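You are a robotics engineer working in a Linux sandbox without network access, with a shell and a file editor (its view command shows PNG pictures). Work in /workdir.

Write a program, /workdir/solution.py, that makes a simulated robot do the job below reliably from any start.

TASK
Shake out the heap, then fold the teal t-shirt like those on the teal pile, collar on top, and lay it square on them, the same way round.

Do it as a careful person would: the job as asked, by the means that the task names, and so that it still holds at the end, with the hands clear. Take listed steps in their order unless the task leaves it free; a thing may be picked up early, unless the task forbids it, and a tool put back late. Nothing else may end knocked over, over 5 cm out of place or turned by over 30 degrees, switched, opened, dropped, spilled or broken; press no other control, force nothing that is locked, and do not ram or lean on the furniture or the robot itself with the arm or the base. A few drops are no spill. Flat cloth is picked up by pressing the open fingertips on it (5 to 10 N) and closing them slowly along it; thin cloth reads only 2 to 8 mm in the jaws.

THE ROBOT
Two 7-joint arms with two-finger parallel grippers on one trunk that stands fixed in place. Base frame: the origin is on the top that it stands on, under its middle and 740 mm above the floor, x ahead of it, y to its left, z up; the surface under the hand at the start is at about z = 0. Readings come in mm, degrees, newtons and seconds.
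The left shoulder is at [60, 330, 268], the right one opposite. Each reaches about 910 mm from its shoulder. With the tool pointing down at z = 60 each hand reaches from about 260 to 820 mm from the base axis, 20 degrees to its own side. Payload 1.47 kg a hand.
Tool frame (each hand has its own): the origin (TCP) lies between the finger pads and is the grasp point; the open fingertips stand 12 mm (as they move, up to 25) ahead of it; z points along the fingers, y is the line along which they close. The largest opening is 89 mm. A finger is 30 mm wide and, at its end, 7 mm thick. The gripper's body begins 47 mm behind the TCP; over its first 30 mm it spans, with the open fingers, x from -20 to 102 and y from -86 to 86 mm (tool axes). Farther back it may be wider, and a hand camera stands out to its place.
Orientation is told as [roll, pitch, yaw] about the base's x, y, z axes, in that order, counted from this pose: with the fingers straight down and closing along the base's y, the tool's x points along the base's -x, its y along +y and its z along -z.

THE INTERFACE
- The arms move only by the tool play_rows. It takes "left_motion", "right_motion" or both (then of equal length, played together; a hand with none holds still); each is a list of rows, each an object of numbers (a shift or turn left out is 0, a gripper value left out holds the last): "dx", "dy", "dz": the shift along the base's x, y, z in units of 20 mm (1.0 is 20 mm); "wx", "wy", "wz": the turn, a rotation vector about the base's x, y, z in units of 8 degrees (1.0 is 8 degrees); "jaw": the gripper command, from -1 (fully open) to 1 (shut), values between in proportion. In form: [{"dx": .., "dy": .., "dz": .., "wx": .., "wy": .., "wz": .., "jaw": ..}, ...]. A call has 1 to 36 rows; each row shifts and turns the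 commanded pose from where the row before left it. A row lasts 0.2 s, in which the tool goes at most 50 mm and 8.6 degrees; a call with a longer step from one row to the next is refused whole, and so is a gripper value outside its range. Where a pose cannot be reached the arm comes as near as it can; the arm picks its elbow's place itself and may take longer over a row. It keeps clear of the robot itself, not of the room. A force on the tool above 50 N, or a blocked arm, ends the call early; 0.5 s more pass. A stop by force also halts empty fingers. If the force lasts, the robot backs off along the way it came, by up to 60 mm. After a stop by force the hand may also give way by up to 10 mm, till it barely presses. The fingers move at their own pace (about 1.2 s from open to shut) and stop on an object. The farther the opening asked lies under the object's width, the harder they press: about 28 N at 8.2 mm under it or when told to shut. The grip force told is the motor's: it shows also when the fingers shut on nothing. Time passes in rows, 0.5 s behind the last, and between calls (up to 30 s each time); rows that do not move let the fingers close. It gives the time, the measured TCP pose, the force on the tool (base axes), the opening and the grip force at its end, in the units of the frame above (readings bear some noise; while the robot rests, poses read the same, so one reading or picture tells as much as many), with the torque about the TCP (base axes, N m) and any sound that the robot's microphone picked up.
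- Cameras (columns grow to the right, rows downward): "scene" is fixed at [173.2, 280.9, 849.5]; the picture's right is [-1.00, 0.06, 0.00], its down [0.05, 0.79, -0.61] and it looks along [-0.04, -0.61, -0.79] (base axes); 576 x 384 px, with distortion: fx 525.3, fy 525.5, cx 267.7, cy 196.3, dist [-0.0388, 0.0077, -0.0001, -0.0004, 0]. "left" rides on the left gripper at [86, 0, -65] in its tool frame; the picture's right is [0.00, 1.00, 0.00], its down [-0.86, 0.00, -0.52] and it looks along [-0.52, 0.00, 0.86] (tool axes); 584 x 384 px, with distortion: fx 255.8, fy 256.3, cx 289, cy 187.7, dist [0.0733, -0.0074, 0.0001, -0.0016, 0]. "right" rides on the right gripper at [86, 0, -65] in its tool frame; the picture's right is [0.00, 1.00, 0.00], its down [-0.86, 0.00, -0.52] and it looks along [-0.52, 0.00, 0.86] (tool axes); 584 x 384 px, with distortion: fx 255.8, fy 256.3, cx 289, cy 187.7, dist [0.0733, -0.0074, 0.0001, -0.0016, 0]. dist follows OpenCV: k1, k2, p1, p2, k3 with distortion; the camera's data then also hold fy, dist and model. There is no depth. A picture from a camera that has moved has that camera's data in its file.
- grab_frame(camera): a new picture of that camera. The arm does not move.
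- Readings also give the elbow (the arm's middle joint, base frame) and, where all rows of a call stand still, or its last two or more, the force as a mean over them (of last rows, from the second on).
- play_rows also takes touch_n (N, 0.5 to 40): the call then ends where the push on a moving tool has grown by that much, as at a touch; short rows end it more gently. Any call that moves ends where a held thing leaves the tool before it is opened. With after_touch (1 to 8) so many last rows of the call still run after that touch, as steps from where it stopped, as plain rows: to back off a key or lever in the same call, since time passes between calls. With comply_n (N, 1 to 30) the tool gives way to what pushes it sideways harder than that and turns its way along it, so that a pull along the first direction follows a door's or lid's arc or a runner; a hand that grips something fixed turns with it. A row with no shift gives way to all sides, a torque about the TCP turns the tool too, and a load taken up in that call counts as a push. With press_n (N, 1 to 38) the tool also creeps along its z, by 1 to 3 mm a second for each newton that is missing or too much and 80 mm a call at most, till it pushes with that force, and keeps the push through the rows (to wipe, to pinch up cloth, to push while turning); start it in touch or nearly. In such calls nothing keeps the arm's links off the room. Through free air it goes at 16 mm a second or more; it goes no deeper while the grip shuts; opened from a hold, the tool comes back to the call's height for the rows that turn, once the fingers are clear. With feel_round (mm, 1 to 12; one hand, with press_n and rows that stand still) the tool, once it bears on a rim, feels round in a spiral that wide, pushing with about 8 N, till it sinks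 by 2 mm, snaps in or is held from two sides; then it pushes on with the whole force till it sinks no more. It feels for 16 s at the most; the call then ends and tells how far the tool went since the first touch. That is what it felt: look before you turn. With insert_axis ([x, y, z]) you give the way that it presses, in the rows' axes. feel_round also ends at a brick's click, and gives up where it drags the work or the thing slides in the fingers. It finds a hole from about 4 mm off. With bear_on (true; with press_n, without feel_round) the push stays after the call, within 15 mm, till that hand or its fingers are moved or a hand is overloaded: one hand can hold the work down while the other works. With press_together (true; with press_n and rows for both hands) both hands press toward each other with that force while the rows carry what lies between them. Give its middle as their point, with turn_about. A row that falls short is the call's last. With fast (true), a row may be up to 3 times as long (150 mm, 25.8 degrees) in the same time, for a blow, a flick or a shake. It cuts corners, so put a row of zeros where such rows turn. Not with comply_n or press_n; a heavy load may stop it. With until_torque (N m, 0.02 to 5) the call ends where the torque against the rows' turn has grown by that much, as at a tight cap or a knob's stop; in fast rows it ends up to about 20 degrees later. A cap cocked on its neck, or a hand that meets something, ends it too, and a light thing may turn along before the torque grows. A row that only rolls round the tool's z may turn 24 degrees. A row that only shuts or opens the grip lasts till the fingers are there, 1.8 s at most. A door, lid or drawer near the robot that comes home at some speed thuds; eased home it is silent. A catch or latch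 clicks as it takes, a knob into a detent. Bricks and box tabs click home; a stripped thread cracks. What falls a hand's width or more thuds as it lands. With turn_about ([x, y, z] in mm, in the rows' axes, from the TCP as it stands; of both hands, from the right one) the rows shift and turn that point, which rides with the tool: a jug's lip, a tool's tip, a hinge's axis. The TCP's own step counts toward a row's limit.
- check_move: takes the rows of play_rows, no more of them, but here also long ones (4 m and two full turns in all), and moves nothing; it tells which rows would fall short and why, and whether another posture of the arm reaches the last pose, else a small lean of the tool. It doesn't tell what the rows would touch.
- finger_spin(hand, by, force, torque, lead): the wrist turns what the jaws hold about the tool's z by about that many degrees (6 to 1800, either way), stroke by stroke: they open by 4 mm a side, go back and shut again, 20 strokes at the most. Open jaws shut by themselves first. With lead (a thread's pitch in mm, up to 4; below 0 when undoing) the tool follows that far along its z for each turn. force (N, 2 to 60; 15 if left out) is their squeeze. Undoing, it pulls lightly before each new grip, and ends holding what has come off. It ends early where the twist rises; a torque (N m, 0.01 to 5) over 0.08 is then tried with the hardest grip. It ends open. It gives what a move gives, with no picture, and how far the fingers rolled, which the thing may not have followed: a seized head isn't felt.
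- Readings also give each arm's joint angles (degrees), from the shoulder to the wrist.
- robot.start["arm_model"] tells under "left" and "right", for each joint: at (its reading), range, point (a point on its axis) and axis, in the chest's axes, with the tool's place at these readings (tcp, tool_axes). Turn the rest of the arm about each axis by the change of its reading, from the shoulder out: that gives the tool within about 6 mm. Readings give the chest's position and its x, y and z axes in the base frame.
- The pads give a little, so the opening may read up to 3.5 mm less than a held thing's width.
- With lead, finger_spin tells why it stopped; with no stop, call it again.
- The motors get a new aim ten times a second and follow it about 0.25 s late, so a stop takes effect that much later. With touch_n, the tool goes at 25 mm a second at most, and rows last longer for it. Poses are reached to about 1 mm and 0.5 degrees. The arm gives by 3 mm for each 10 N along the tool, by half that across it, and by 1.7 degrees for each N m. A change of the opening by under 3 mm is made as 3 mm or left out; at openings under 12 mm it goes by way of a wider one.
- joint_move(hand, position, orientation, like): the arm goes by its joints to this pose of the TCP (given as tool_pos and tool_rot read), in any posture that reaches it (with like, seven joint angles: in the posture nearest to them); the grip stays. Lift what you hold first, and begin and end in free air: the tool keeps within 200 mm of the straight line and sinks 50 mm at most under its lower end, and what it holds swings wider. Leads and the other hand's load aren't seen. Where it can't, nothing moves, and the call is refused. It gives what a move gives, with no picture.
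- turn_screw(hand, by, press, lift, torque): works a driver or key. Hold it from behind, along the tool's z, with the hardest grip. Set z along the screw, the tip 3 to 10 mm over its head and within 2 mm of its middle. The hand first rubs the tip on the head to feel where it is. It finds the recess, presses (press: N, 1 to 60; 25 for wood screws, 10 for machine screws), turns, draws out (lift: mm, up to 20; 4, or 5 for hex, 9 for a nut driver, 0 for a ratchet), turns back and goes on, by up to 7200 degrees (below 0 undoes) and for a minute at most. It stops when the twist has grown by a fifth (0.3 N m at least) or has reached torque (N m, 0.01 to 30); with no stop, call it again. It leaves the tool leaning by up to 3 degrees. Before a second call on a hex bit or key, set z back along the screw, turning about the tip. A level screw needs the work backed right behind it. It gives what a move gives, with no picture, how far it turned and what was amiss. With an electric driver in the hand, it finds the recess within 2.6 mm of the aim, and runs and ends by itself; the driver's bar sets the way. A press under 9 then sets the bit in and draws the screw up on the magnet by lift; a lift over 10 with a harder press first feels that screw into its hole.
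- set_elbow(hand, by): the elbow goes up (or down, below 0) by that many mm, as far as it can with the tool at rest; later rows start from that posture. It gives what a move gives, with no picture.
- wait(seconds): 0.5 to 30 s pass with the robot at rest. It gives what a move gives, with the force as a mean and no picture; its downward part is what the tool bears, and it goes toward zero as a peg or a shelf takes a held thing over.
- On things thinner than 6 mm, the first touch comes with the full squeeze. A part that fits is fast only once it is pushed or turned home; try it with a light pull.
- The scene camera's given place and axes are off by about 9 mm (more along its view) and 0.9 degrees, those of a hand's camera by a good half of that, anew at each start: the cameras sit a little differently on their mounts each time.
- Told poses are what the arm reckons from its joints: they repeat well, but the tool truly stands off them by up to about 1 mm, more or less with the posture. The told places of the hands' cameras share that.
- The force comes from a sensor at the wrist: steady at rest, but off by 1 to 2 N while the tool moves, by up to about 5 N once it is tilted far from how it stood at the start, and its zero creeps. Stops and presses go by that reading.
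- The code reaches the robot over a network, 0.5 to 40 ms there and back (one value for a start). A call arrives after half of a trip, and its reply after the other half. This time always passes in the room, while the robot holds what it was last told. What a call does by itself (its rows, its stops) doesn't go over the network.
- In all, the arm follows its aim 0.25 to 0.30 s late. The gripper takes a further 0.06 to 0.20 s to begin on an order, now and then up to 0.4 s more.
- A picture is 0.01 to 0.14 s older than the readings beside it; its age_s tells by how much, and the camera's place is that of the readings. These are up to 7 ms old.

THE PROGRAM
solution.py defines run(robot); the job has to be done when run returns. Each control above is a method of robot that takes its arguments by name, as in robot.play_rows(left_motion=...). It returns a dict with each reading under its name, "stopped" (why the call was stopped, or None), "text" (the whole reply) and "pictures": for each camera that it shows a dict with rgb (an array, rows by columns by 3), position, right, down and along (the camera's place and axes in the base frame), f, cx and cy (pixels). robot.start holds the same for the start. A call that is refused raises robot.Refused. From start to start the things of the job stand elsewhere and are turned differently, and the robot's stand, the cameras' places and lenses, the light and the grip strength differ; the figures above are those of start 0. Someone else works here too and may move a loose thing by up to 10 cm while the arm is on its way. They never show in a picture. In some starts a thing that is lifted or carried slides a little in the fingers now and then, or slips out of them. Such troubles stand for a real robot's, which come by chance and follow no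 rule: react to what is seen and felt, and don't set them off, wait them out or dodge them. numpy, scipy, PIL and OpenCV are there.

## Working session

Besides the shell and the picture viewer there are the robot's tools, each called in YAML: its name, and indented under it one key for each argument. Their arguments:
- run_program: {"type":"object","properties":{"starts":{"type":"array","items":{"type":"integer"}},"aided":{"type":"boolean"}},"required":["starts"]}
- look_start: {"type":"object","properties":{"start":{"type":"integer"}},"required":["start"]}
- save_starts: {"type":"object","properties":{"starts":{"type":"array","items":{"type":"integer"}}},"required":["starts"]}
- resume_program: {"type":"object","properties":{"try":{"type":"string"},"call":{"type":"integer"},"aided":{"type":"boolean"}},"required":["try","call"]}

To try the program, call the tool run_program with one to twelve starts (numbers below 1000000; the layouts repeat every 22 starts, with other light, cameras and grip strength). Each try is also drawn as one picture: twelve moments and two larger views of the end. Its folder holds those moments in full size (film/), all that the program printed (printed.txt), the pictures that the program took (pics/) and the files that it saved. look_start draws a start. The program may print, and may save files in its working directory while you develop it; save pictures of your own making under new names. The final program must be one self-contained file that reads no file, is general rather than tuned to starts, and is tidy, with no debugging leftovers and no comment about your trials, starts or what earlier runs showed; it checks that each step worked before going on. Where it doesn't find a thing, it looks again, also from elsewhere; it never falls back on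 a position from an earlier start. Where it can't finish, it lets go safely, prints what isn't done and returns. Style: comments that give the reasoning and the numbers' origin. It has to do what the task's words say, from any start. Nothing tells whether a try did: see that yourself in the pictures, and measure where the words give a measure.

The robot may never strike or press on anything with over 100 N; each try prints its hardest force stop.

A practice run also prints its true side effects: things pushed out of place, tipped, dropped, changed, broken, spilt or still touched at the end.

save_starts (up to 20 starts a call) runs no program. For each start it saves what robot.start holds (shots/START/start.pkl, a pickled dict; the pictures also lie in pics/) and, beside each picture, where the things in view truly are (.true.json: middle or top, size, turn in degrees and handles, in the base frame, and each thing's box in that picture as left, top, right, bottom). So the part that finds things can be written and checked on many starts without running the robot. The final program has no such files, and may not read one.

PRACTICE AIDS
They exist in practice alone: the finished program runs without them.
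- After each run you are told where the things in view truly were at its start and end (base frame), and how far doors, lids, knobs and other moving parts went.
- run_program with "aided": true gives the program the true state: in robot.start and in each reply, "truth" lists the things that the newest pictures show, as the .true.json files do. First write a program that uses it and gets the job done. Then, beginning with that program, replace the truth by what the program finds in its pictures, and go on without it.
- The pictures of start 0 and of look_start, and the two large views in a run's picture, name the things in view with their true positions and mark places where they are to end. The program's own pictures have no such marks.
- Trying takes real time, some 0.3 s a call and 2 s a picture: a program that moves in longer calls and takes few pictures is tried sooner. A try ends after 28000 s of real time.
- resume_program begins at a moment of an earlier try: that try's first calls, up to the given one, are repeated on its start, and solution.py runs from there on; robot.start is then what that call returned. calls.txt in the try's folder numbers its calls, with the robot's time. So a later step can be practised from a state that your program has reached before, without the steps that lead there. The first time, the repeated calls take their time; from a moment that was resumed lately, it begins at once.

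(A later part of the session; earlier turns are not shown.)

View /workdir/pics/a.png

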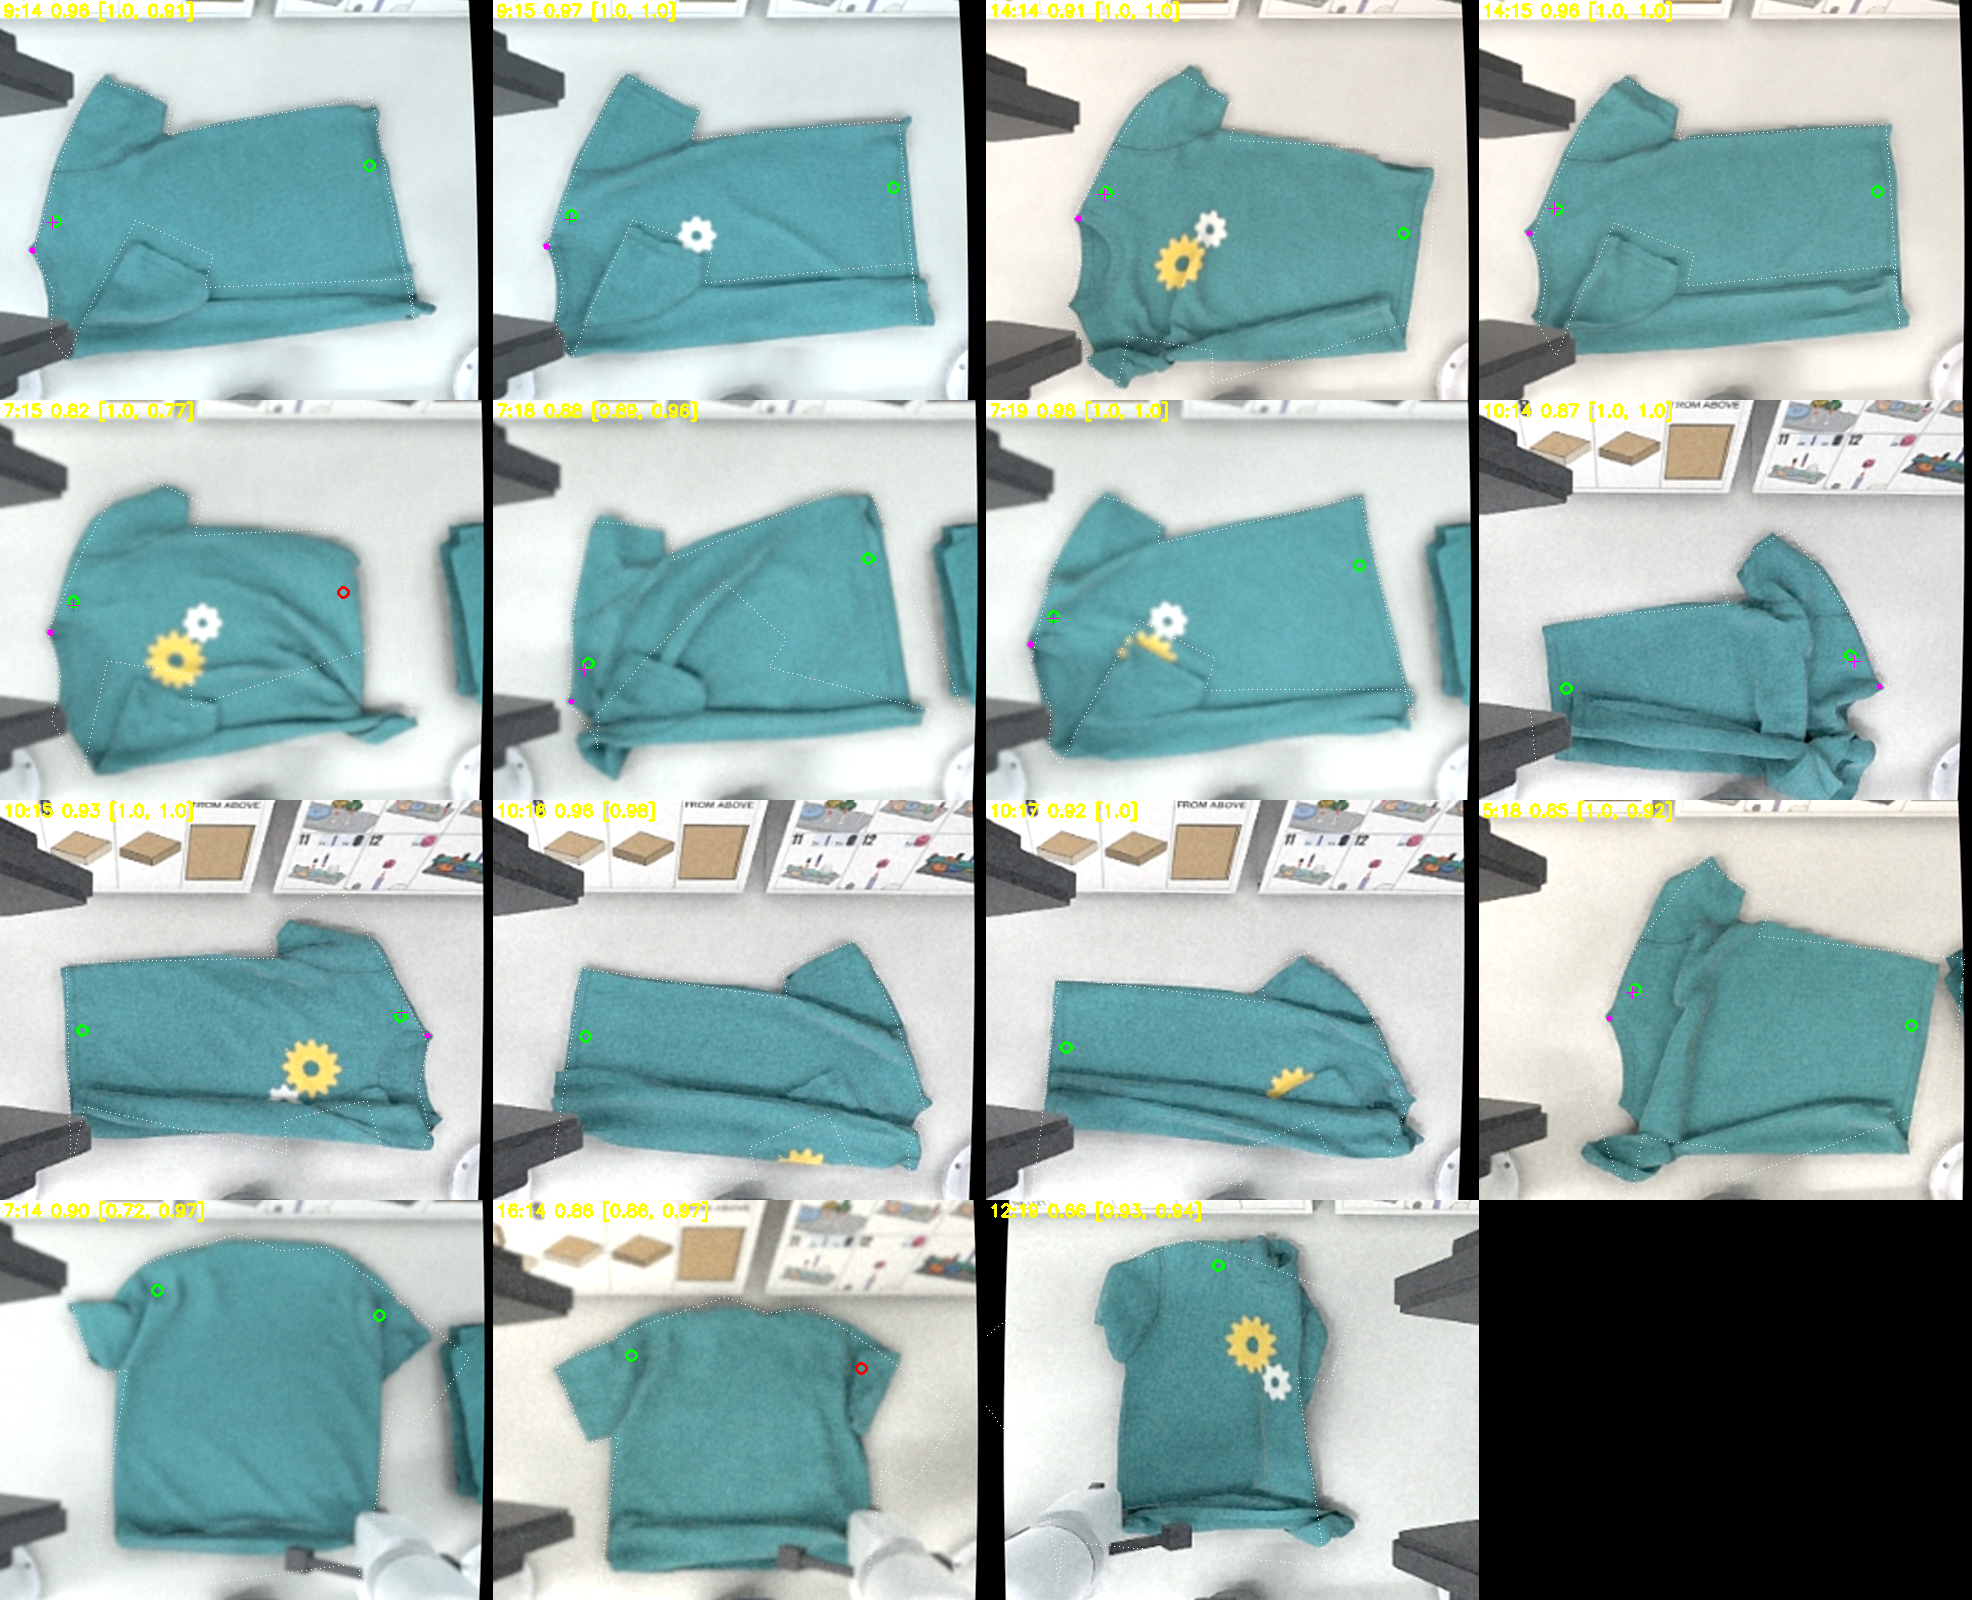

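```bash
cd /workdir/dev; wc -l *.py; cat a_base.py b_view.py
```

```text
  265 a_base.py
  138 b_view.py
  294 c_shape.py
  170 d_cell.py
   38 dbg.py
  356 e_job.py
   10 gaps.py
   28 mock.py
   31 orth.py
   20 sheetv.py
   11 show.py
    5 slab.py
   36 story.py
   41 t_cal.py
   23 t_fit.py
   21 t_mock.py
    5 t_mock2.py
   43 vis.py
 1535 total
import collections
import itertools

import cv2
import numpy as np
from scipy import ndimage as ndi
from scipy.optimize import least_squares
from scipy.spatial.transform import Rotation

HANDS = ("left", "right")
SIDE = {"left": 1, "right": -1}
OTHER = {"left": "right", "right": "left"}
OPEN = 88.8
DOWN = np.diag([-1.0, 1.0, -1.0])
UP = np.array([0.0, 0.0, 1.0])


def note(*a):
    HOOK[0](*a)


HOOK = [lambda *a: None]


class Trouble(Exception):
    """A step didn't work; the text says which."""


def unit(v):
    v = np.asarray(v, float)
    return v / max(np.linalg.norm(v), 1e-9)


def norm(v):
    return np.linalg.norm(v, axis=-1)


def heading(v):
    return np.degrees(np.arctan2(v[1], v[0]))


def way(angle):
    return np.array([np.cos(np.radians(angle)), np.sin(np.radians(angle))])


def wrap(angle):
    return (angle + 180.0) % 360.0 - 180.0


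def at(xy, z):
    return np.array([xy[0], xy[1], z], float)


def turned(rotvec):
    return Rotation.from_rotvec(rotvec, degrees=True).as_matrix()


def rotation(angle):
    c, s = way(angle)
    return np.array([[c, -s], [s, c]])


class Pose:
    """A tool pose: place, yaw about the vertical (not wrapped, so that a path knows which way the wrist
    winds) and lean, a level vector that says to where and by how many degrees the fingers swing from straight down."""

    def __init__(self, p, yaw, lean=(0.0, 0.0)):
        self.p, self.yaw, self.lean = np.array(p, float), float(yaw), np.array(lean, float)

    def axes(self):
        return turned([self.lean[1], -self.lean[0], 0]) @ turned([0, 0, self.yaw]) @ DOWN

    def but(self, p=None, z=None, yaw=None, lean=None, by=None):
        q = Pose(self.p if p is None else p, self.yaw if yaw is None else yaw, self.lean if lean is None else lean)
        if z is not None:
            q.p[2] = z
        if by is not None:
            q.p += by
        return q

    def spun(self, yaw):
        """The same pose turned about the vertical, lean and all."""
        return Pose(self.p, yaw, rotation(yaw - self.yaw) @ self.lean)

    def back(self, distance):
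        return self.but(by=-distance * self.axes()[:, 2])

    def points(self, in_tool):
        return self.p + np.asarray(in_tool, float) @ self.axes().T

    def toward(self, other, s):
        return Pose(self.p + s * (other.p - self.p), self.yaw + s * (other.yaw - self.yaw),
                    self.lean + s * (other.lean - self.lean))

    @staticmethod
    def of(p, axes, near_yaw):
        z = axes[:, 2]
        lean = unit(z[:2]) * np.degrees(np.arccos(np.clip(-z[2], -1, 1)))
        y = (turned([-lean[1], lean[0], 0]) @ axes)[:, 1]
        return Pose(p, near_yaw + wrap(heading(y) - 90 - near_yaw), lean)

    def __repr__(self):
        return f"<{np.round(self.p)} {self.yaw:.0f} {np.round(self.lean)}>"


def jaw(gap):
    return float(np.clip(1 - 2 * gap / OPEN, -1, 1))


def row(a, b):
    turn = Rotation.from_matrix(b.axes() @ a.axes().T).as_rotvec(degrees=True)
    return dict(zip(("dx", "dy", "dz", "wx", "wy", "wz"), map(float, np.r_[(b.p - a.p) / 20, turn / 8])))


def between(paths, step, turn_step):
    """Cuts the hands' paths (lists of poses, the n-th of each at the same moment) into even steps."""
    def count(a, b):
        turn = max(np.hypot(b.yaw - a.yaw, norm(b.lean - a.lean)),
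                   np.degrees(Rotation.from_matrix(b.axes() @ a.axes().T).magnitude()))
        return int(max(1, np.ceil(norm(b.p - a.p) / step), np.ceil(turn / turn_step)))

    counts = np.max([[count(a, b) for a, b in zip(p, p[1:])] for p in paths.values()], axis=0)
    return {h: p[:1] + [a.toward(b, (i + 1) / n) for a, b, n in zip(p, p[1:], counts) for i in range(n)]
            for h, p in paths.items()}


class Chain:
    """One arm's kinematics, from the model in robot.start."""

    def __init__(self, model, chest):
        self.zero = np.array(model["at"])
        self.axis = np.array([unit(a) for a in model["axis"]])
        self.point = np.array(model["point"]) + chest
        self.tcp = np.array(model["tcp"]) + chest
        self.tool = np.array(model["tool_axes"]).T
        self.range = np.array(model["range"])
        self.foot = self.point[0, :2]

    def forward(self, q):
        turn, shift, axes, points = np.eye(3), np.zeros(3), [], []
        for a, p, r in zip(self.axis, self.point, turned(self.axis * (q - self.zero)[:, None])):
            axes.append(turn @ a)
            points.append(turn @ p + shift)
            shift, turn = shift + turn @ (p - r @ p), turn @ r
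        return turn @ self.tcp + shift, turn @ self.tool, np.array(axes), np.array(points)

    def inverse(self, pose):
        """Joint angles with the elbow up and the upper arm untwisted."""
        sense = self.axis[0, 2]
        bearing = heading(pose.p[:2] - self.foot)
        q = np.array([sense * bearing, -20, 0, 120, 0, 80, -sense * wrap(pose.yaw - bearing - 180)])
        for _ in range(60):
            p, axes, spin, points = self.forward(q)
            miss = np.r_[pose.p - p, 200 * Rotation.from_matrix(pose.axes() @ axes.T).as_rotvec(), -50 * np.radians(q[2])]
            jac = np.vstack([np.cross(spin, p - points).T, 200 * spin.T, 50 * np.eye(7)[2]])
            step = np.linalg.solve(jac.T @ jac + 50 * np.eye(7), jac.T @ miss)
            q = np.clip(q + np.degrees(step * min(1, 0.25 / np.abs(step).max())), *self.range.T)
        return q


# The hand as balls (x, y, z, radius in the tool's axes): knuckles, camera, motor, flange, wrist.
BALLS = np.array([[0, 0, -10, 25], [0, 42, -68, 34], [0, -42, -68, 34], [72, 0, -72, 34], [0, 0, -120, 52],
                  [0, 0, -190, 50], [0, 0, -265, 60.0]])


def hands_apart(a, b):
    centres = [pose.points(BALLS[:, :3]) for pose in (a, b)]
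    return (norm(centres[0][:, None] - centres[1]) - BALLS[:, 3] - BALLS[:, 3:]).min()


class Arms:
    """Moves the two hands and keeps the poses that they were last told."""

    def __init__(self, robot):
        self.robot, self.reply = robot, robot.start
        chest = np.array(robot.start["chest position"])
        self.chain = {h: Chain(robot.start["arm_model"][h], chest) for h in HANDS}
        self.foot = {h: self.chain[h].foot for h in HANDS}
        self.pose = {}
        for h in HANDS:
            self.pose[h] = self.measured(h)

    def measured(self, hand):
        p = np.array(self.reply[hand + "_tool_pos"])
        axes = Rotation.from_euler("xyz", self.reply[hand + "_tool_rot"], degrees=True).as_matrix() @ DOWN
        near = self.pose[hand].yaw if hand in self.pose else 0.0
        return Pose.of(p, axes, near)

    def gap(self, hand):
        return self.reply[hand + "_finger_gap"]

    def force(self, hand):
        return np.array(self.reply[hand + "_contact_force"])

    def play(self, rows, **options):
        self.reply = self.robot.play_rows(**{h + "_motion": r for h, r in rows.items()}, **options)
        note("play", self, len(next(iter(rows.values()))), options)
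        if self.reply["stopped"] or "press_n" in options or "out of reach" in self.reply["text"]:
            self.pose.update({h: self.measured(h) for h in rows})
            return False
        return True

    def from_here(self, paths):
        return {h: [self.pose[h]] + (p if isinstance(p, list) else [p]) for h, p in paths.items()}

    def can(self, paths):
        """Whether the hands keep clear of each other on these paths and the arms reach all of them."""
        paths = self.from_here(paths)
        fine = between(paths, 40, 15)
        count = len(next(iter(fine.values())))
        pairs = zip(*(fine.get(h, [self.pose[h]] * count) for h in HANDS))
        if min(hands_apart(a, b) for a, b in pairs) < min(12, hands_apart(*self.pose.values())):
            note("can: hands too near")
            return False
        long = between(paths, 400, 70)
        rows = {h + "_motion": [row(a, b) for a, b in zip(p, p[1:])][:36] for h, p in long.items()}
        try:
            text = self.robot.check_move(**rows)["text"]
        except self.robot.Refused as why:
            note("can: refused", why)
            return False
        if "short" in text:
            note("can:", text[:150])
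        return "short" not in text

    def move(self, paths, gaps=None, step=45.0, **options):
        """Plays lists of poses; says whether the hands got to the end."""
        stops = between(self.from_here(paths), step, 8.0)
        rows = {h: [row(a, b) for a, b in zip(p, p[1:])] for h, p in stops.items()}
        for h, gap in (gaps or {}).items():
            rows[h][0]["jaw"] = jaw(gap)
        total = len(next(iter(rows.values())))
        for i in range(0, total, 36):
            goals = {h: stops[h][min(i + 36, total)] for h in rows}
            before = dict(self.pose)
            self.pose.update(goals)
            if not self.play({h: r[i:i + 36] for h, r in rows.items()}, **options):
                for h in rows:
                    nearest = min(stops[h][i:i + 37], key=lambda s: norm(s.p - self.pose[h].p) + abs(wrap(s.yaw - self.pose[h].yaw)))
                    self.pose[h].yaw = nearest.yaw + wrap(self.pose[h].yaw - nearest.yaw)
                if self.reply["stopped"] or max(norm(self.pose[h].p - goals[h].p) for h in rows) > 8:
                    return False
        return True

    def go(self, paths, gaps=None, step=45.0):
        if not self.move(paths, gaps, step):
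            raise Trouble("a move ended early: " + (self.reply["stopped"] or "out of reach"))

    def swing(self, hand, pose):
        """Goes by the joints into a posture with the elbow up."""
        like = self.chain[hand].inverse(pose)
        angles = Rotation.from_matrix(pose.axes() @ DOWN).as_euler("xyz", degrees=True)
        try:
            self.reply = self.robot.joint_move(hand=hand, position=pose.p.tolist(), orientation=angles.tolist(),
                                               like=like.tolist())
        except self.robot.Refused as why:
            note("refused", hand, pose, why)
            return self.move({hand: pose})
        self.pose[hand] = pose
        self.pose[hand] = self.measured(hand)
        note("swing", self, np.round(like))
        return not self.reply["stopped"]

    def fingers(self, gaps):
        self.play({h: [{"jaw": jaw(g)}] for h, g in gaps.items()})
from a_base import *

CELL = 2.0
MAP_X, MAP_Y = np.meshgrid(np.arange(-160, 700, CELL), np.arange(-800, 640, CELL), indexing="ij")


class View:
    """A picture with its camera, whose place and axes are put right by the mount's measured error."""

    def __init__(self, picture, mount=np.zeros(6)):
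        self.rgb = np.asarray(picture["rgb"])
        told = np.array([picture["right"], picture["down"], picture["along"]], float)
        self.at = np.array(picture["position"], float) + mount[3:] @ told
        self.axes = turned(mount[:3]).T @ told
        self.lens = np.array([[picture["f"], 0, picture["cx"]], [0, picture.get("fy", picture["f"]), picture["cy"]], [0, 0, 1.0]])
        self.dist = np.array(picture.get("dist", np.zeros(5)), float)
        self.smooth = cv2.GaussianBlur(self.rgb.astype(np.float32), (0, 0), 0.7)

    def pixel(self, points):
        c = (np.asarray(points, float) - self.at) @ self.axes.T
        depth = np.maximum(c[..., 2], 1e-3)
        x, y = c[..., 0] / depth, c[..., 1] / depth
        k1, k2, p1, p2, k3 = self.dist
        r2 = np.minimum(x * x + y * y, 3.0)
        grow = 1 + r2 * (k1 + r2 * (k2 + r2 * k3))
        u = x * grow + 2 * p1 * x * y + p2 * (r2 + 2 * x * x)
        v = y * grow + p1 * (r2 + 2 * y * y) + 2 * p2 * x * y
        return np.stack([u * self.lens[0, 0] + self.lens[0, 2], v * self.lens[1, 1] + self.lens[1, 2]], -1)

    def rays(self, pixels):
        """The pixels' directions in the camera's axes."""
        flat = cv2.undistortPoints(np.asarray(pixels, float).reshape(-1, 1, 2), self.lens, self.dist).reshape(-1, 2)
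        return np.c_[flat, np.ones(len(flat))]

    def plan(self, z):
        """The picture as a map of the level z; black where it shows nothing."""
        uv = self.pixel(np.dstack([MAP_X, MAP_Y, np.full(MAP_X.shape, z)])).astype(np.float32)
        return cv2.remap(self.smooth, uv[..., 0], uv[..., 1], cv2.INTER_LINEAR)


def teal(plan):
    red, green = plan[..., 0], plan[..., 1]
    return (green - red) / (green + red + 20) > 0.2


def orange(plan):
    red, green = plan[..., 0], plan[..., 1]
    return (red - green) / (green + red + 20) > 0.15


def yellow(plan):
    green, blue = plan[..., 1], plan[..., 2]
    return ((green - blue) / (green + blue + 20) > 0.2) & ~orange(plan) & ~teal(plan)


def shirts(plan):
    """Teal cloth with its print, which in places comes within a few mm of a fold."""
    cloth = teal(plan)
    print_ = yellow(plan) & ndi.binary_dilation(cloth, iterations=12)
    near_print = ndi.binary_dilation(ndi.binary_opening(print_), iterations=42)
    bridged = cv2.morphologyEx(cloth.astype(np.uint8), cv2.MORPH_CLOSE, cv2.getStructuringElement(cv2.MORPH_ELLIPSE, (31, 31)))
    return cloth | print_ | (near_print & (bridged > 0))


def cells(xy):
    return (np.asarray(xy, float) - [MAP_X[0, 0], MAP_Y[0, 0]]) / CELL


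def places(mask):
    return np.c_[MAP_X[mask], MAP_Y[mask]]


def disc(centre, radius):
    return np.hypot(MAP_X - centre[0], MAP_Y - centre[1]) < radius


def patches(mask, least):
    """The mask's connected parts of at least so many square mm, the largest first, with their holes filled."""
    labels, n = ndi.label(ndi.binary_opening(mask))
    sizes = np.bincount(labels.ravel())[1:] * CELL ** 2
    return [ndi.binary_fill_holes(labels == i + 1) for i in np.argsort(-sizes) if sizes[i] >= least]


def outline(mask):
    rings = cv2.findContours(mask.astype(np.uint8), cv2.RETR_EXTERNAL, cv2.CHAIN_APPROX_NONE)[0]
    return max(rings, key=len)[:, 0, ::-1] * CELL + [MAP_X[0, 0], MAP_Y[0, 0]]


def drawn(polygon, shape=MAP_X.shape):
    """A polygon, given in cells, as a mask."""
    canvas = np.zeros(shape, np.uint8)
    return cv2.fillPoly(canvas, [np.round(polygon[:, ::-1] * 16).astype(np.int32)], 1, shift=4) > 0


def read(field, xy):
    return ndi.map_coordinates(field.astype(np.float32, copy=False), cells(np.atleast_2d(xy)).T, order=1, mode="nearest", output=float)


def inside_by(mask):
    """Distance from a mask's edge in mm, above 0 within it."""
    mask = mask.astype(np.uint8)
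    inner, outer = (cv2.distanceTransform(m, cv2.DIST_L2, 5) for m in (mask, 1 - mask))
    return cv2.GaussianBlur(CELL * (inner - outer - (mask - np.float32(0.5))), (0, 0), 1)


def mount_error(pictures):
    """How a hand's camera is turned and shifted on its mount, and the points that its pictures share."""
    views = [View(p) for p in pictures]
    sift, marks = cv2.SIFT_create(contrastThreshold=0.02, enable_precise_upscale=True), []
    for view in views:
        grey = cv2.normalize(cv2.cvtColor(view.rgb, cv2.COLOR_RGB2GRAY), None, 0, 255, cv2.NORM_MINMAX)
        keys, looks = sift.detectAndCompute(grey, None)
        pixels = np.array([k.pt for k in keys])
        marks.append((pixels, view.rays(pixels), np.sqrt(looks / looks.sum(1, keepdims=True))))
    pairs = [(i, j, *marks[i][1][m.queryIdx], *marks[j][1][m.trainIdx])
             for i, j in itertools.combinations(range(len(views)), 2)
             for m, second in cv2.BFMatcher().knnMatch(marks[i][2], marks[j][2], k=2)
             if m.distance < 0.75 * second.distance and norm(marks[i][0][m.queryIdx] - marks[j][0][m.trainIdx]) > 6]
    pairs = np.array(pairs).reshape(-1, 8)
    first, second = pairs[:, :2].astype(int).T
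    eyes, axes = np.array([v.at for v in views]), np.array([v.axes for v in views])

    def meeting(mount):
        eye = eyes + mount[3:] @ axes
        a, b = (np.einsum("ni,nij->nj", rays @ turned(mount[:3]).T, axes[k])
                for rays, k in ((pairs[:, 2:5], first), (pairs[:, 5:], second)))
        normal, base = np.cross(a, b), eye[second] - eye[first]
        size = norm(normal) + 1e-9
        distance = (np.cross(base, b) * normal).sum(1) / size ** 2
        return (base * normal).sum(1) / size, eye[first] + distance[:, None] * a, distance, size

    mount = np.zeros(6)
    miss, _, distance, _ = meeting(mount)
    sound = (np.abs(miss) < 40) & (distance > 150) & (distance < 1000)
    for scale in (8, 2, 0.7):
        mount = least_squares(lambda m: np.r_[meeting(m)[0][sound], 2 * m[:3], 0.3 * m[3:]], mount, loss="cauchy", f_scale=scale).x
    miss, points, _, size = meeting(mount)
    return mount, points[sound & (np.abs(miss) < 1.5) & (size > 0.2)]
```

```bash
cd /workdir/dev; cat c_shape.py
```

```text
from b_view import *

# The flat shirt in its own axes: u across from the middle, v down from the neck's two points.
NECK, SHOULDER, CUFF_TOP, CUFF_LOW, ARMPIT, HEM = np.array([[57, 0], [150, 46], [264, 113], [214, 211], [173, 198], [173, 468.0]])
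LENGTH = HEM[1]
MIDDLE = np.array([0.0, 215.0])


def both_sides(half):
    half = np.array(half)
    return np.vstack([[0, 14], half, half[::-1] * [-1, 1]])


def along(polygon, step=8.0):
    """Evenly spaced points on a polygon's edge."""
    ring = np.vstack([polygon, polygon[:1]])
    run = np.r_[0, np.cumsum(norm(np.diff(ring, axis=0)))]
    marks = np.arange(0, run[-1], step)
    return np.c_[np.interp(marks, run, ring[:, 0]), np.interp(marks, run, ring[:, 1])]


SHIRT = both_sides([NECK, SHOULDER, CUFF_TOP, CUFF_LOW, ARMPIT, HEM])
BODY = both_sides([NECK, SHOULDER, ARMPIT, HEM])
EDGE = along(SHIRT, 6)


Spot = collections.namedtuple("Spot", "xy outward down sure")


class Sight:
    """What a picture from above shows of the shirt."""

    def __init__(self, mask, known, print_):
        self.mask, self.known, self.print_, self.printed = mask, known, print_, len(print_) * CELL ** 2
        self.field = inside_by(mask)
        self.sure = inside_by(known)

    def drawn_in(self, xy, depth):
        """The nearest place that lies so deep within the outline."""
        deep = places(self.field >= depth)
        return xy if read(self.field, xy)[0] >= depth or not len(deep) else deep[norm(deep - xy).argmin()]

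    def peak(self, guess, direction):
        """The point near a guess where the outline peaks in a direction, or None."""
        ring = outline(self.mask)
        near = ring[norm(ring - guess) < 45]
        if not len(near):
            return None
        tip = near[(near @ direction).argmax()]
        flanks = ring[np.abs(norm(ring - tip) - 26) < 4]
        return tip if ((tip - flanks) @ direction).min() > 3 and read(self.sure, tip)[0] > 10 else None

    def corners(self):
        """The outline's corners: tip, outward direction and sharpness (0 at a straight edge, 1 at a right angle)."""
        ring, cloth = outline(self.mask), places(self.mask)
        filled = 0
        for radius in (11, 22):
            round_ = cv2.getStructuringElement(cv2.MORPH_ELLIPSE, (2 * radius + 1,) * 2).astype(np.float32)
            filled = filled + read(cv2.filter2D(self.mask.astype(np.float32), -1, round_ / round_.sum()), ring) / 2
        sharp = 4 * (0.53 - filled)
        peaks = (sharp == ndi.maximum_filter1d(sharp, 25, mode="wrap")) & (sharp > 0.2) & (read(self.sure, ring) > 10)
        return [(tip, unit(tip - cloth[norm(cloth - tip) < 40].mean(0)), s) for tip, s in zip(ring[peaks], sharp[peaks])]


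class Lie:
    """How the shirt lies: flat but for one straight fold."""

    def __init__(self, turn, offset, x, y, facing):
        self.numbers = np.array([turn, offset, x, y, facing], float)
        self.turn, self.offset, self.origin, self.frame = rotation(turn), offset, np.array([x, y]), rotation(facing)
        self.match = 0.0

    def beyond(self, uv):
        """Shirt points in the fold's axes: how far from it (below 0 on the flap), how far along it."""
        return (np.atleast_2d(uv) - MIDDLE) @ self.turn.T + [self.offset, 0]

    def place(self, uv):
        q = self.beyond(uv)
        return np.c_[np.abs(q[:, 0]), q[:, 1]] @ self.frame.T + self.origin

    def direction(self, uv, step):
        """On the table, the direction of a step from a shirt point."""
        return unit(self.place(uv + unit(step))[0] - self.place(uv)[0])

    def covered(self, uv):
        """How deep each point lies within the part on the fold's other side."""
        twins = (self.beyond(uv) * [-1, 1] - [self.offset, 0]) @ self.turn + MIDDLE
        return np.array([cv2.pointPolygonTest(SHIRT.astype(np.float32), (u, v), True) for u, v in twins.tolist()])

    def crease(self):
        """The fold's two ends as shirt points, the left one first."""
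        q = self.beyond(EDGE)
        on = np.abs(q[:, 0]) < max(q[:, 0].min(), 0) + 14
        return EDGE[on][[q[on, 1].argmax(), q[on, 1].argmin()]]

    def mask(self):
        q = self.beyond(SHIRT)
        far = (MAP_X - self.origin[0]) * self.frame[0, 0] + (MAP_Y - self.origin[1]) * self.frame[1, 0] > 0
        return far & (drawn(cells(q @ self.frame.T + self.origin)) | drawn(cells(q * [-1, 1] @ self.frame.T + self.origin)))

    def refined(self, sight):
        lie = self
        for scale in (12, 5):
            bare = EDGE[(lie.covered(EDGE) < 0) & (read(sight.sure, lie.place(EDGE)) > 6)]
            crease = np.c_[np.zeros(30), np.linspace(*lie.beyond(lie.crease())[:, 1], 30)]
            crease = crease[read(sight.sure, crease @ lie.frame.T + lie.origin) > 6]
            start = lie.numbers

            def miss(numbers):
                trial = Lie(*numbers)
                points = np.vstack([trial.place(bare), crease @ trial.frame.T + trial.origin])
                return np.r_[read(sight.field, points), [0.2, 0.1, 0.1, 0.1, 1.0] * (numbers - start)]

            lie = Lie(*least_squares(miss, start, loss="cauchy", f_scale=scale, x_scale=[1, 4, 4, 4, 1], max_nfev=30).x)
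        model = lie.mask()
        lie.match = (model & sight.mask & sight.known).sum() / max(1, ((model | sight.mask) & sight.known).sum())
        return lie

    def spot(self, sight, uv):
        """Where a shirt point lies and whether the outline near it bears that out; None if it doesn't lie free."""
        centre, near = self.place(uv)[0], EDGE[norm(EDGE - uv) < 110]
        points = self.place(near)
        points = points[(self.covered(near) < 0) & (read(sight.sure, points) > 4)] - centre
        if self.covered(uv)[0] > -22 or read(sight.sure, centre)[0] < 15 or len(points) < 0.3 * len(near):
            return None

        def miss(move):
            return read(sight.field, points @ rotation(move[2]).T + centre + move[:2])

        move = np.zeros(3)
        for scale in (10, 3):
            move = least_squares(lambda m: np.r_[miss(m), [0.1, 0.1, 0.25] * m], move, loss="cauchy", f_scale=scale).x
        agree = np.sum(np.abs(miss(move)) < 6) / max(len(points), 0.6 * len(near))
        sure = agree > 0.65 and norm(move[:2]) < 50 and abs(move[2]) < 25
        xy = sight.drawn_in(centre + sure * move[:2], 17)
        note("spot", np.array(uv), xy, move, agree)
        across, down = (rotation(sure * move[2]) @ self.direction(uv, step) for step in ([np.sign(uv[0]), 0], [0, 1]))
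        return Spot(xy, across, down, sure) if norm(xy - centre) < 70 else None


def fold_through(left, right):
    """The turn and offset of the lie whose fold runs through the shirt points that the two hands held."""
    turn = 90 - heading(left - right)
    offset = ((MIDDLE - left) @ rotation(turn).T)[0]
    return (turn, offset) if offset >= 0 else (-turn, -offset)


class Matcher:
    STEP, DEEP, WIDE = 8.0, 68, 84

    def __init__(self):
        lies, excess, due = [], [], []
        for turn in range(0, 360, 5):
            for offset in range(0, 290, 10):
                lie = Lie(turn, offset, 0, 0, 0)
                ends = lie.beyond(lie.crease())
                if np.ptp(ends[:, 1]) > 180 and ends[:, 0].min() < 14:
                    mid = ends[:, 1].mean()
                    whole, body = (self.raster(lie.beyond(p) - [0, mid]) for p in (SHIRT, BODY))
                    lies.append((turn, offset, mid, np.ptp(ends[:, 1])))
                    due.append(0.5 * (whole + body))
                    excess.append(1 - whole - due[-1])
        self.lies, self.excess, self.due = np.array(lies), np.array(excess, np.float32), np.array(due, np.float32)

    def raster(self, q):
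        fine = drawn(q / (self.STEP / 2) + [2 * self.DEEP - 0.5, self.WIDE - 0.5], (4 * self.DEEP, 2 * self.WIDE))
        fine = fine[2 * self.DEEP:] | fine[:2 * self.DEEP][::-1]
        return fine.reshape(self.DEEP, 2, self.WIDE, 2).mean((1, 3), dtype=np.float32).ravel()

    def fit(self, sight, left, right, expected=None):
        """The lie that best explains a sight, with its fold near the line between these two points."""
        origin, facing = (left + right) / 2, heading(left - right) - 90
        b, a = np.meshgrid(np.arange(-7, self.DEEP + 7) + 0.5, np.arange(-8, self.WIDE + 8) - self.WIDE / 2 + 0.5, indexing="ij")
        grid = self.STEP * np.c_[b.ravel(), a.ravel()] @ rotation(facing).T + origin
        seen, known = (read(ndi.uniform_filter(m.astype(np.float32), 4), grid).reshape(b.shape).astype(np.float32)
                       for m in (sight.mask & sight.known, sight.known))
        shifts = np.array(list(itertools.product(range(15), range(17))))
        seen_at, known_at = (np.array([m[i:i + self.DEEP, j:j + self.WIDE].ravel() for i, j in shifts]) for m in (seen, known))
        shifts = self.STEP * (shifts - [7, 8])
        cost = self.excess @ seen_at.T + self.due @ known_at.T + (seen.sum() - seen_at.sum(1))
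        cost += (norm(shifts) / 10) ** 2 + ((self.lies[:, 3:] - norm(left - right) - 45) / 15) ** 2
        if expected:
            cost += (wrap(self.lies[:, :1] - expected[0]) / 2) ** 2 + ((self.lies[:, 1:2] - expected[1]) / 6) ** 2
        found = []
        for _ in range(1 if expected else 3):
            k, s = np.unravel_index(cost.argmin(), cost.shape)
            turn, offset, mid, _ = self.lies[k]
            found.append(Lie(turn, offset, *(origin + rotation(facing) @ (shifts[s] - [0, mid])), facing).refined(sight))
            cost[np.abs(wrap(self.lies[:, 0] - turn)) <= 20] = np.inf
        return max(found, key=lambda lie: lie.match)


class Block:
    """A folded shirt's rectangle: its middle, the heading toward its collar, and its length and width."""

    def __init__(self, middle, toward_collar, size):
        self.middle, self.heading, self.size = np.array(middle, float), toward_collar, np.array(size, float)
        self.frame = rotation(toward_collar)

    def point(self, ahead, aside):
        return self.middle + self.frame @ [ahead, aside]

    def local(self, xy):
        return (xy - self.middle) @ self.frame

    def outside(self, xy):
        """How far points lie outside the rectangle, below 0 within it."""
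        return (np.abs(self.local(xy)) - self.size / 2).max(-1)

    def corners(self, margin=0.0):
        return np.array([[1, 1], [1, -1], [-1, -1], [-1, 1]]) * (self.size / 2 + margin) @ self.frame.T + self.middle

    def mask(self, margin):
        return drawn(cells(self.corners(margin)))

    def moved(self, shift, turn=0.0):
        return Block(self.middle + shift, self.heading + turn, self.size)

    def __repr__(self):
        return f"<{np.round(self.middle)} {self.heading:.1f} {np.round(self.size)}>"


class Folded(Block):
    """The rectangle that a picture shows, how well the cloth fills it, and where the print lies on it."""

    def __init__(self, mask, print_, about):
        cloth, ring = places(mask), outline(mask)
        angles = about + np.arange(-45, 45, 0.5)
        boxes = [np.percentile(cloth[::5] @ rotation(a), [1.5, 98.5], axis=0) for a in angles]
        best = np.argmin([(high - low).prod() for low, high in boxes])
        low, high = np.percentile(cloth @ rotation(angles[best]), [1.5, 98.5], axis=0)
        super().__init__(rotation(angles[best]) @ (low + high) / 2, angles[best], (high - low) / 0.97)
        self.filled = len(cloth) * CELL ** 2 / self.size.prod()
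        self.sticks_out = self.outside(ring).max()
        self.gear = self.local(print_.mean(0)) if len(print_) > 400 else None

    def __repr__(self):
        return Block.__repr__(self) + f" fill {self.filled:.2f} out {self.sticks_out:.0f} gear {self.gear}"


def stacked(mask, shirt, pile):
    """Where the folded shirt and the pile under it lie, from the outline that they share.

    The shirt's guess is good to a few mm and degrees, the pile's much less so.
    """
    ring = outline(mask)[::6]

    def blocks(n):
        return shirt.moved(n[:2], n[2]), pile.moved(n[3:5], n[5])

    def miss(n):
        shared = np.min([block.outside(ring) for block in blocks(n)], axis=0)
        return np.r_[np.sign(shared) * np.sqrt(np.log1p((shared / 5) ** 2)), n / [2, 2, 2.5, 12, 12, 5]]

    beside = 2 * (places(mask).mean(0) - shirt.middle) + shirt.middle - pile.middle
    fits = [least_squares(miss, [0, 0, 0, *shift, turn]) for shift in ([0, 0], beside) for turn in (-12, 0, 12)]
    return blocks(min(fits, key=lambda fit: fit.cost).x)


class Tow:
    """The way of a folded shirt that is drawn by one point of its edge, like a trailer."""
    AXLE = 45.0

    def __init__(self, shirt, goal, hitch, leads=None):
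        self.hitch, self.half = hitch, shirt.size / 2
        last = shirt.heading + wrap(goal.heading - shirt.heading)
        start, end = shirt.middle - self.AXLE * way(shirt.heading + hitch), goal.middle - self.AXLE * way(last + hitch)
        t = np.linspace(0, 1, 41)[:, None]
        if leads:
            out, home = (lead * norm(end - start) * way(a + hitch) for lead, a in zip(leads, (shirt.heading, last)))
            axle = (1 - t) ** 3 * start + 3 * t * (1 - t) * ((1 - t) * (start + out) + t * (end - home)) + t ** 3 * end
            turn = np.unwrap(heading(np.gradient(axle, axis=0, edge_order=2).T), period=360)
            self.headings = shirt.heading + turn - turn[0]
        else:
            axle, self.headings = start + t * (end - start), np.linspace(shirt.heading, last, len(t))
        ahead = way(self.headings + hitch).T
        self.middles = axle + self.AXLE * ahead
        self.grips = self.middles + ahead / np.abs(way(hitch) / (self.half - 20)).max()
        self.run = np.r_[0, np.cumsum(norm(np.diff(self.grips, axis=0)))]
        forward = (end - start) @ ahead[len(t) // 2]
        self.skid = 0 if leads else np.sqrt(max(0, norm(end - start) ** 2 - max(forward, 0) ** 2))

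    def cost(self, column, far, wall):
        cos, sin = way(self.headings)
        x, y = (column - self.middles).T
        off_column = norm(np.maximum(np.abs(np.c_[x * cos + y * sin, y * cos - x * sin]) - self.half, 0))
        deep, wide = np.abs(np.c_[cos, sin]) @ self.half, np.abs(np.c_[sin, cos]) @ self.half
        rubs = np.array([2 * (62 - off_column), self.middles[:, 0] + deep - far, wall - self.middles[:, 1] + wide,
                         3 * (wall + 40 - self.grips[:, 1])]).max(1).clip(0)
        turns = np.abs(np.diff(self.headings))
        on_pile = np.clip(1.4 - norm(self.middles - self.middles[-1])[1:] / 200, 0.1, 1)
        steer = np.degrees(np.arctan2(140 * np.radians(turns), norm(np.diff(self.middles, axis=0)))).max()
        askew = abs((self.hitch + 45) % 90 - 45)
        return rubs.sum() + turns @ on_pile + max(0, steer - 30) + 0.02 * askew ** 2 + 10 * self.skid
```

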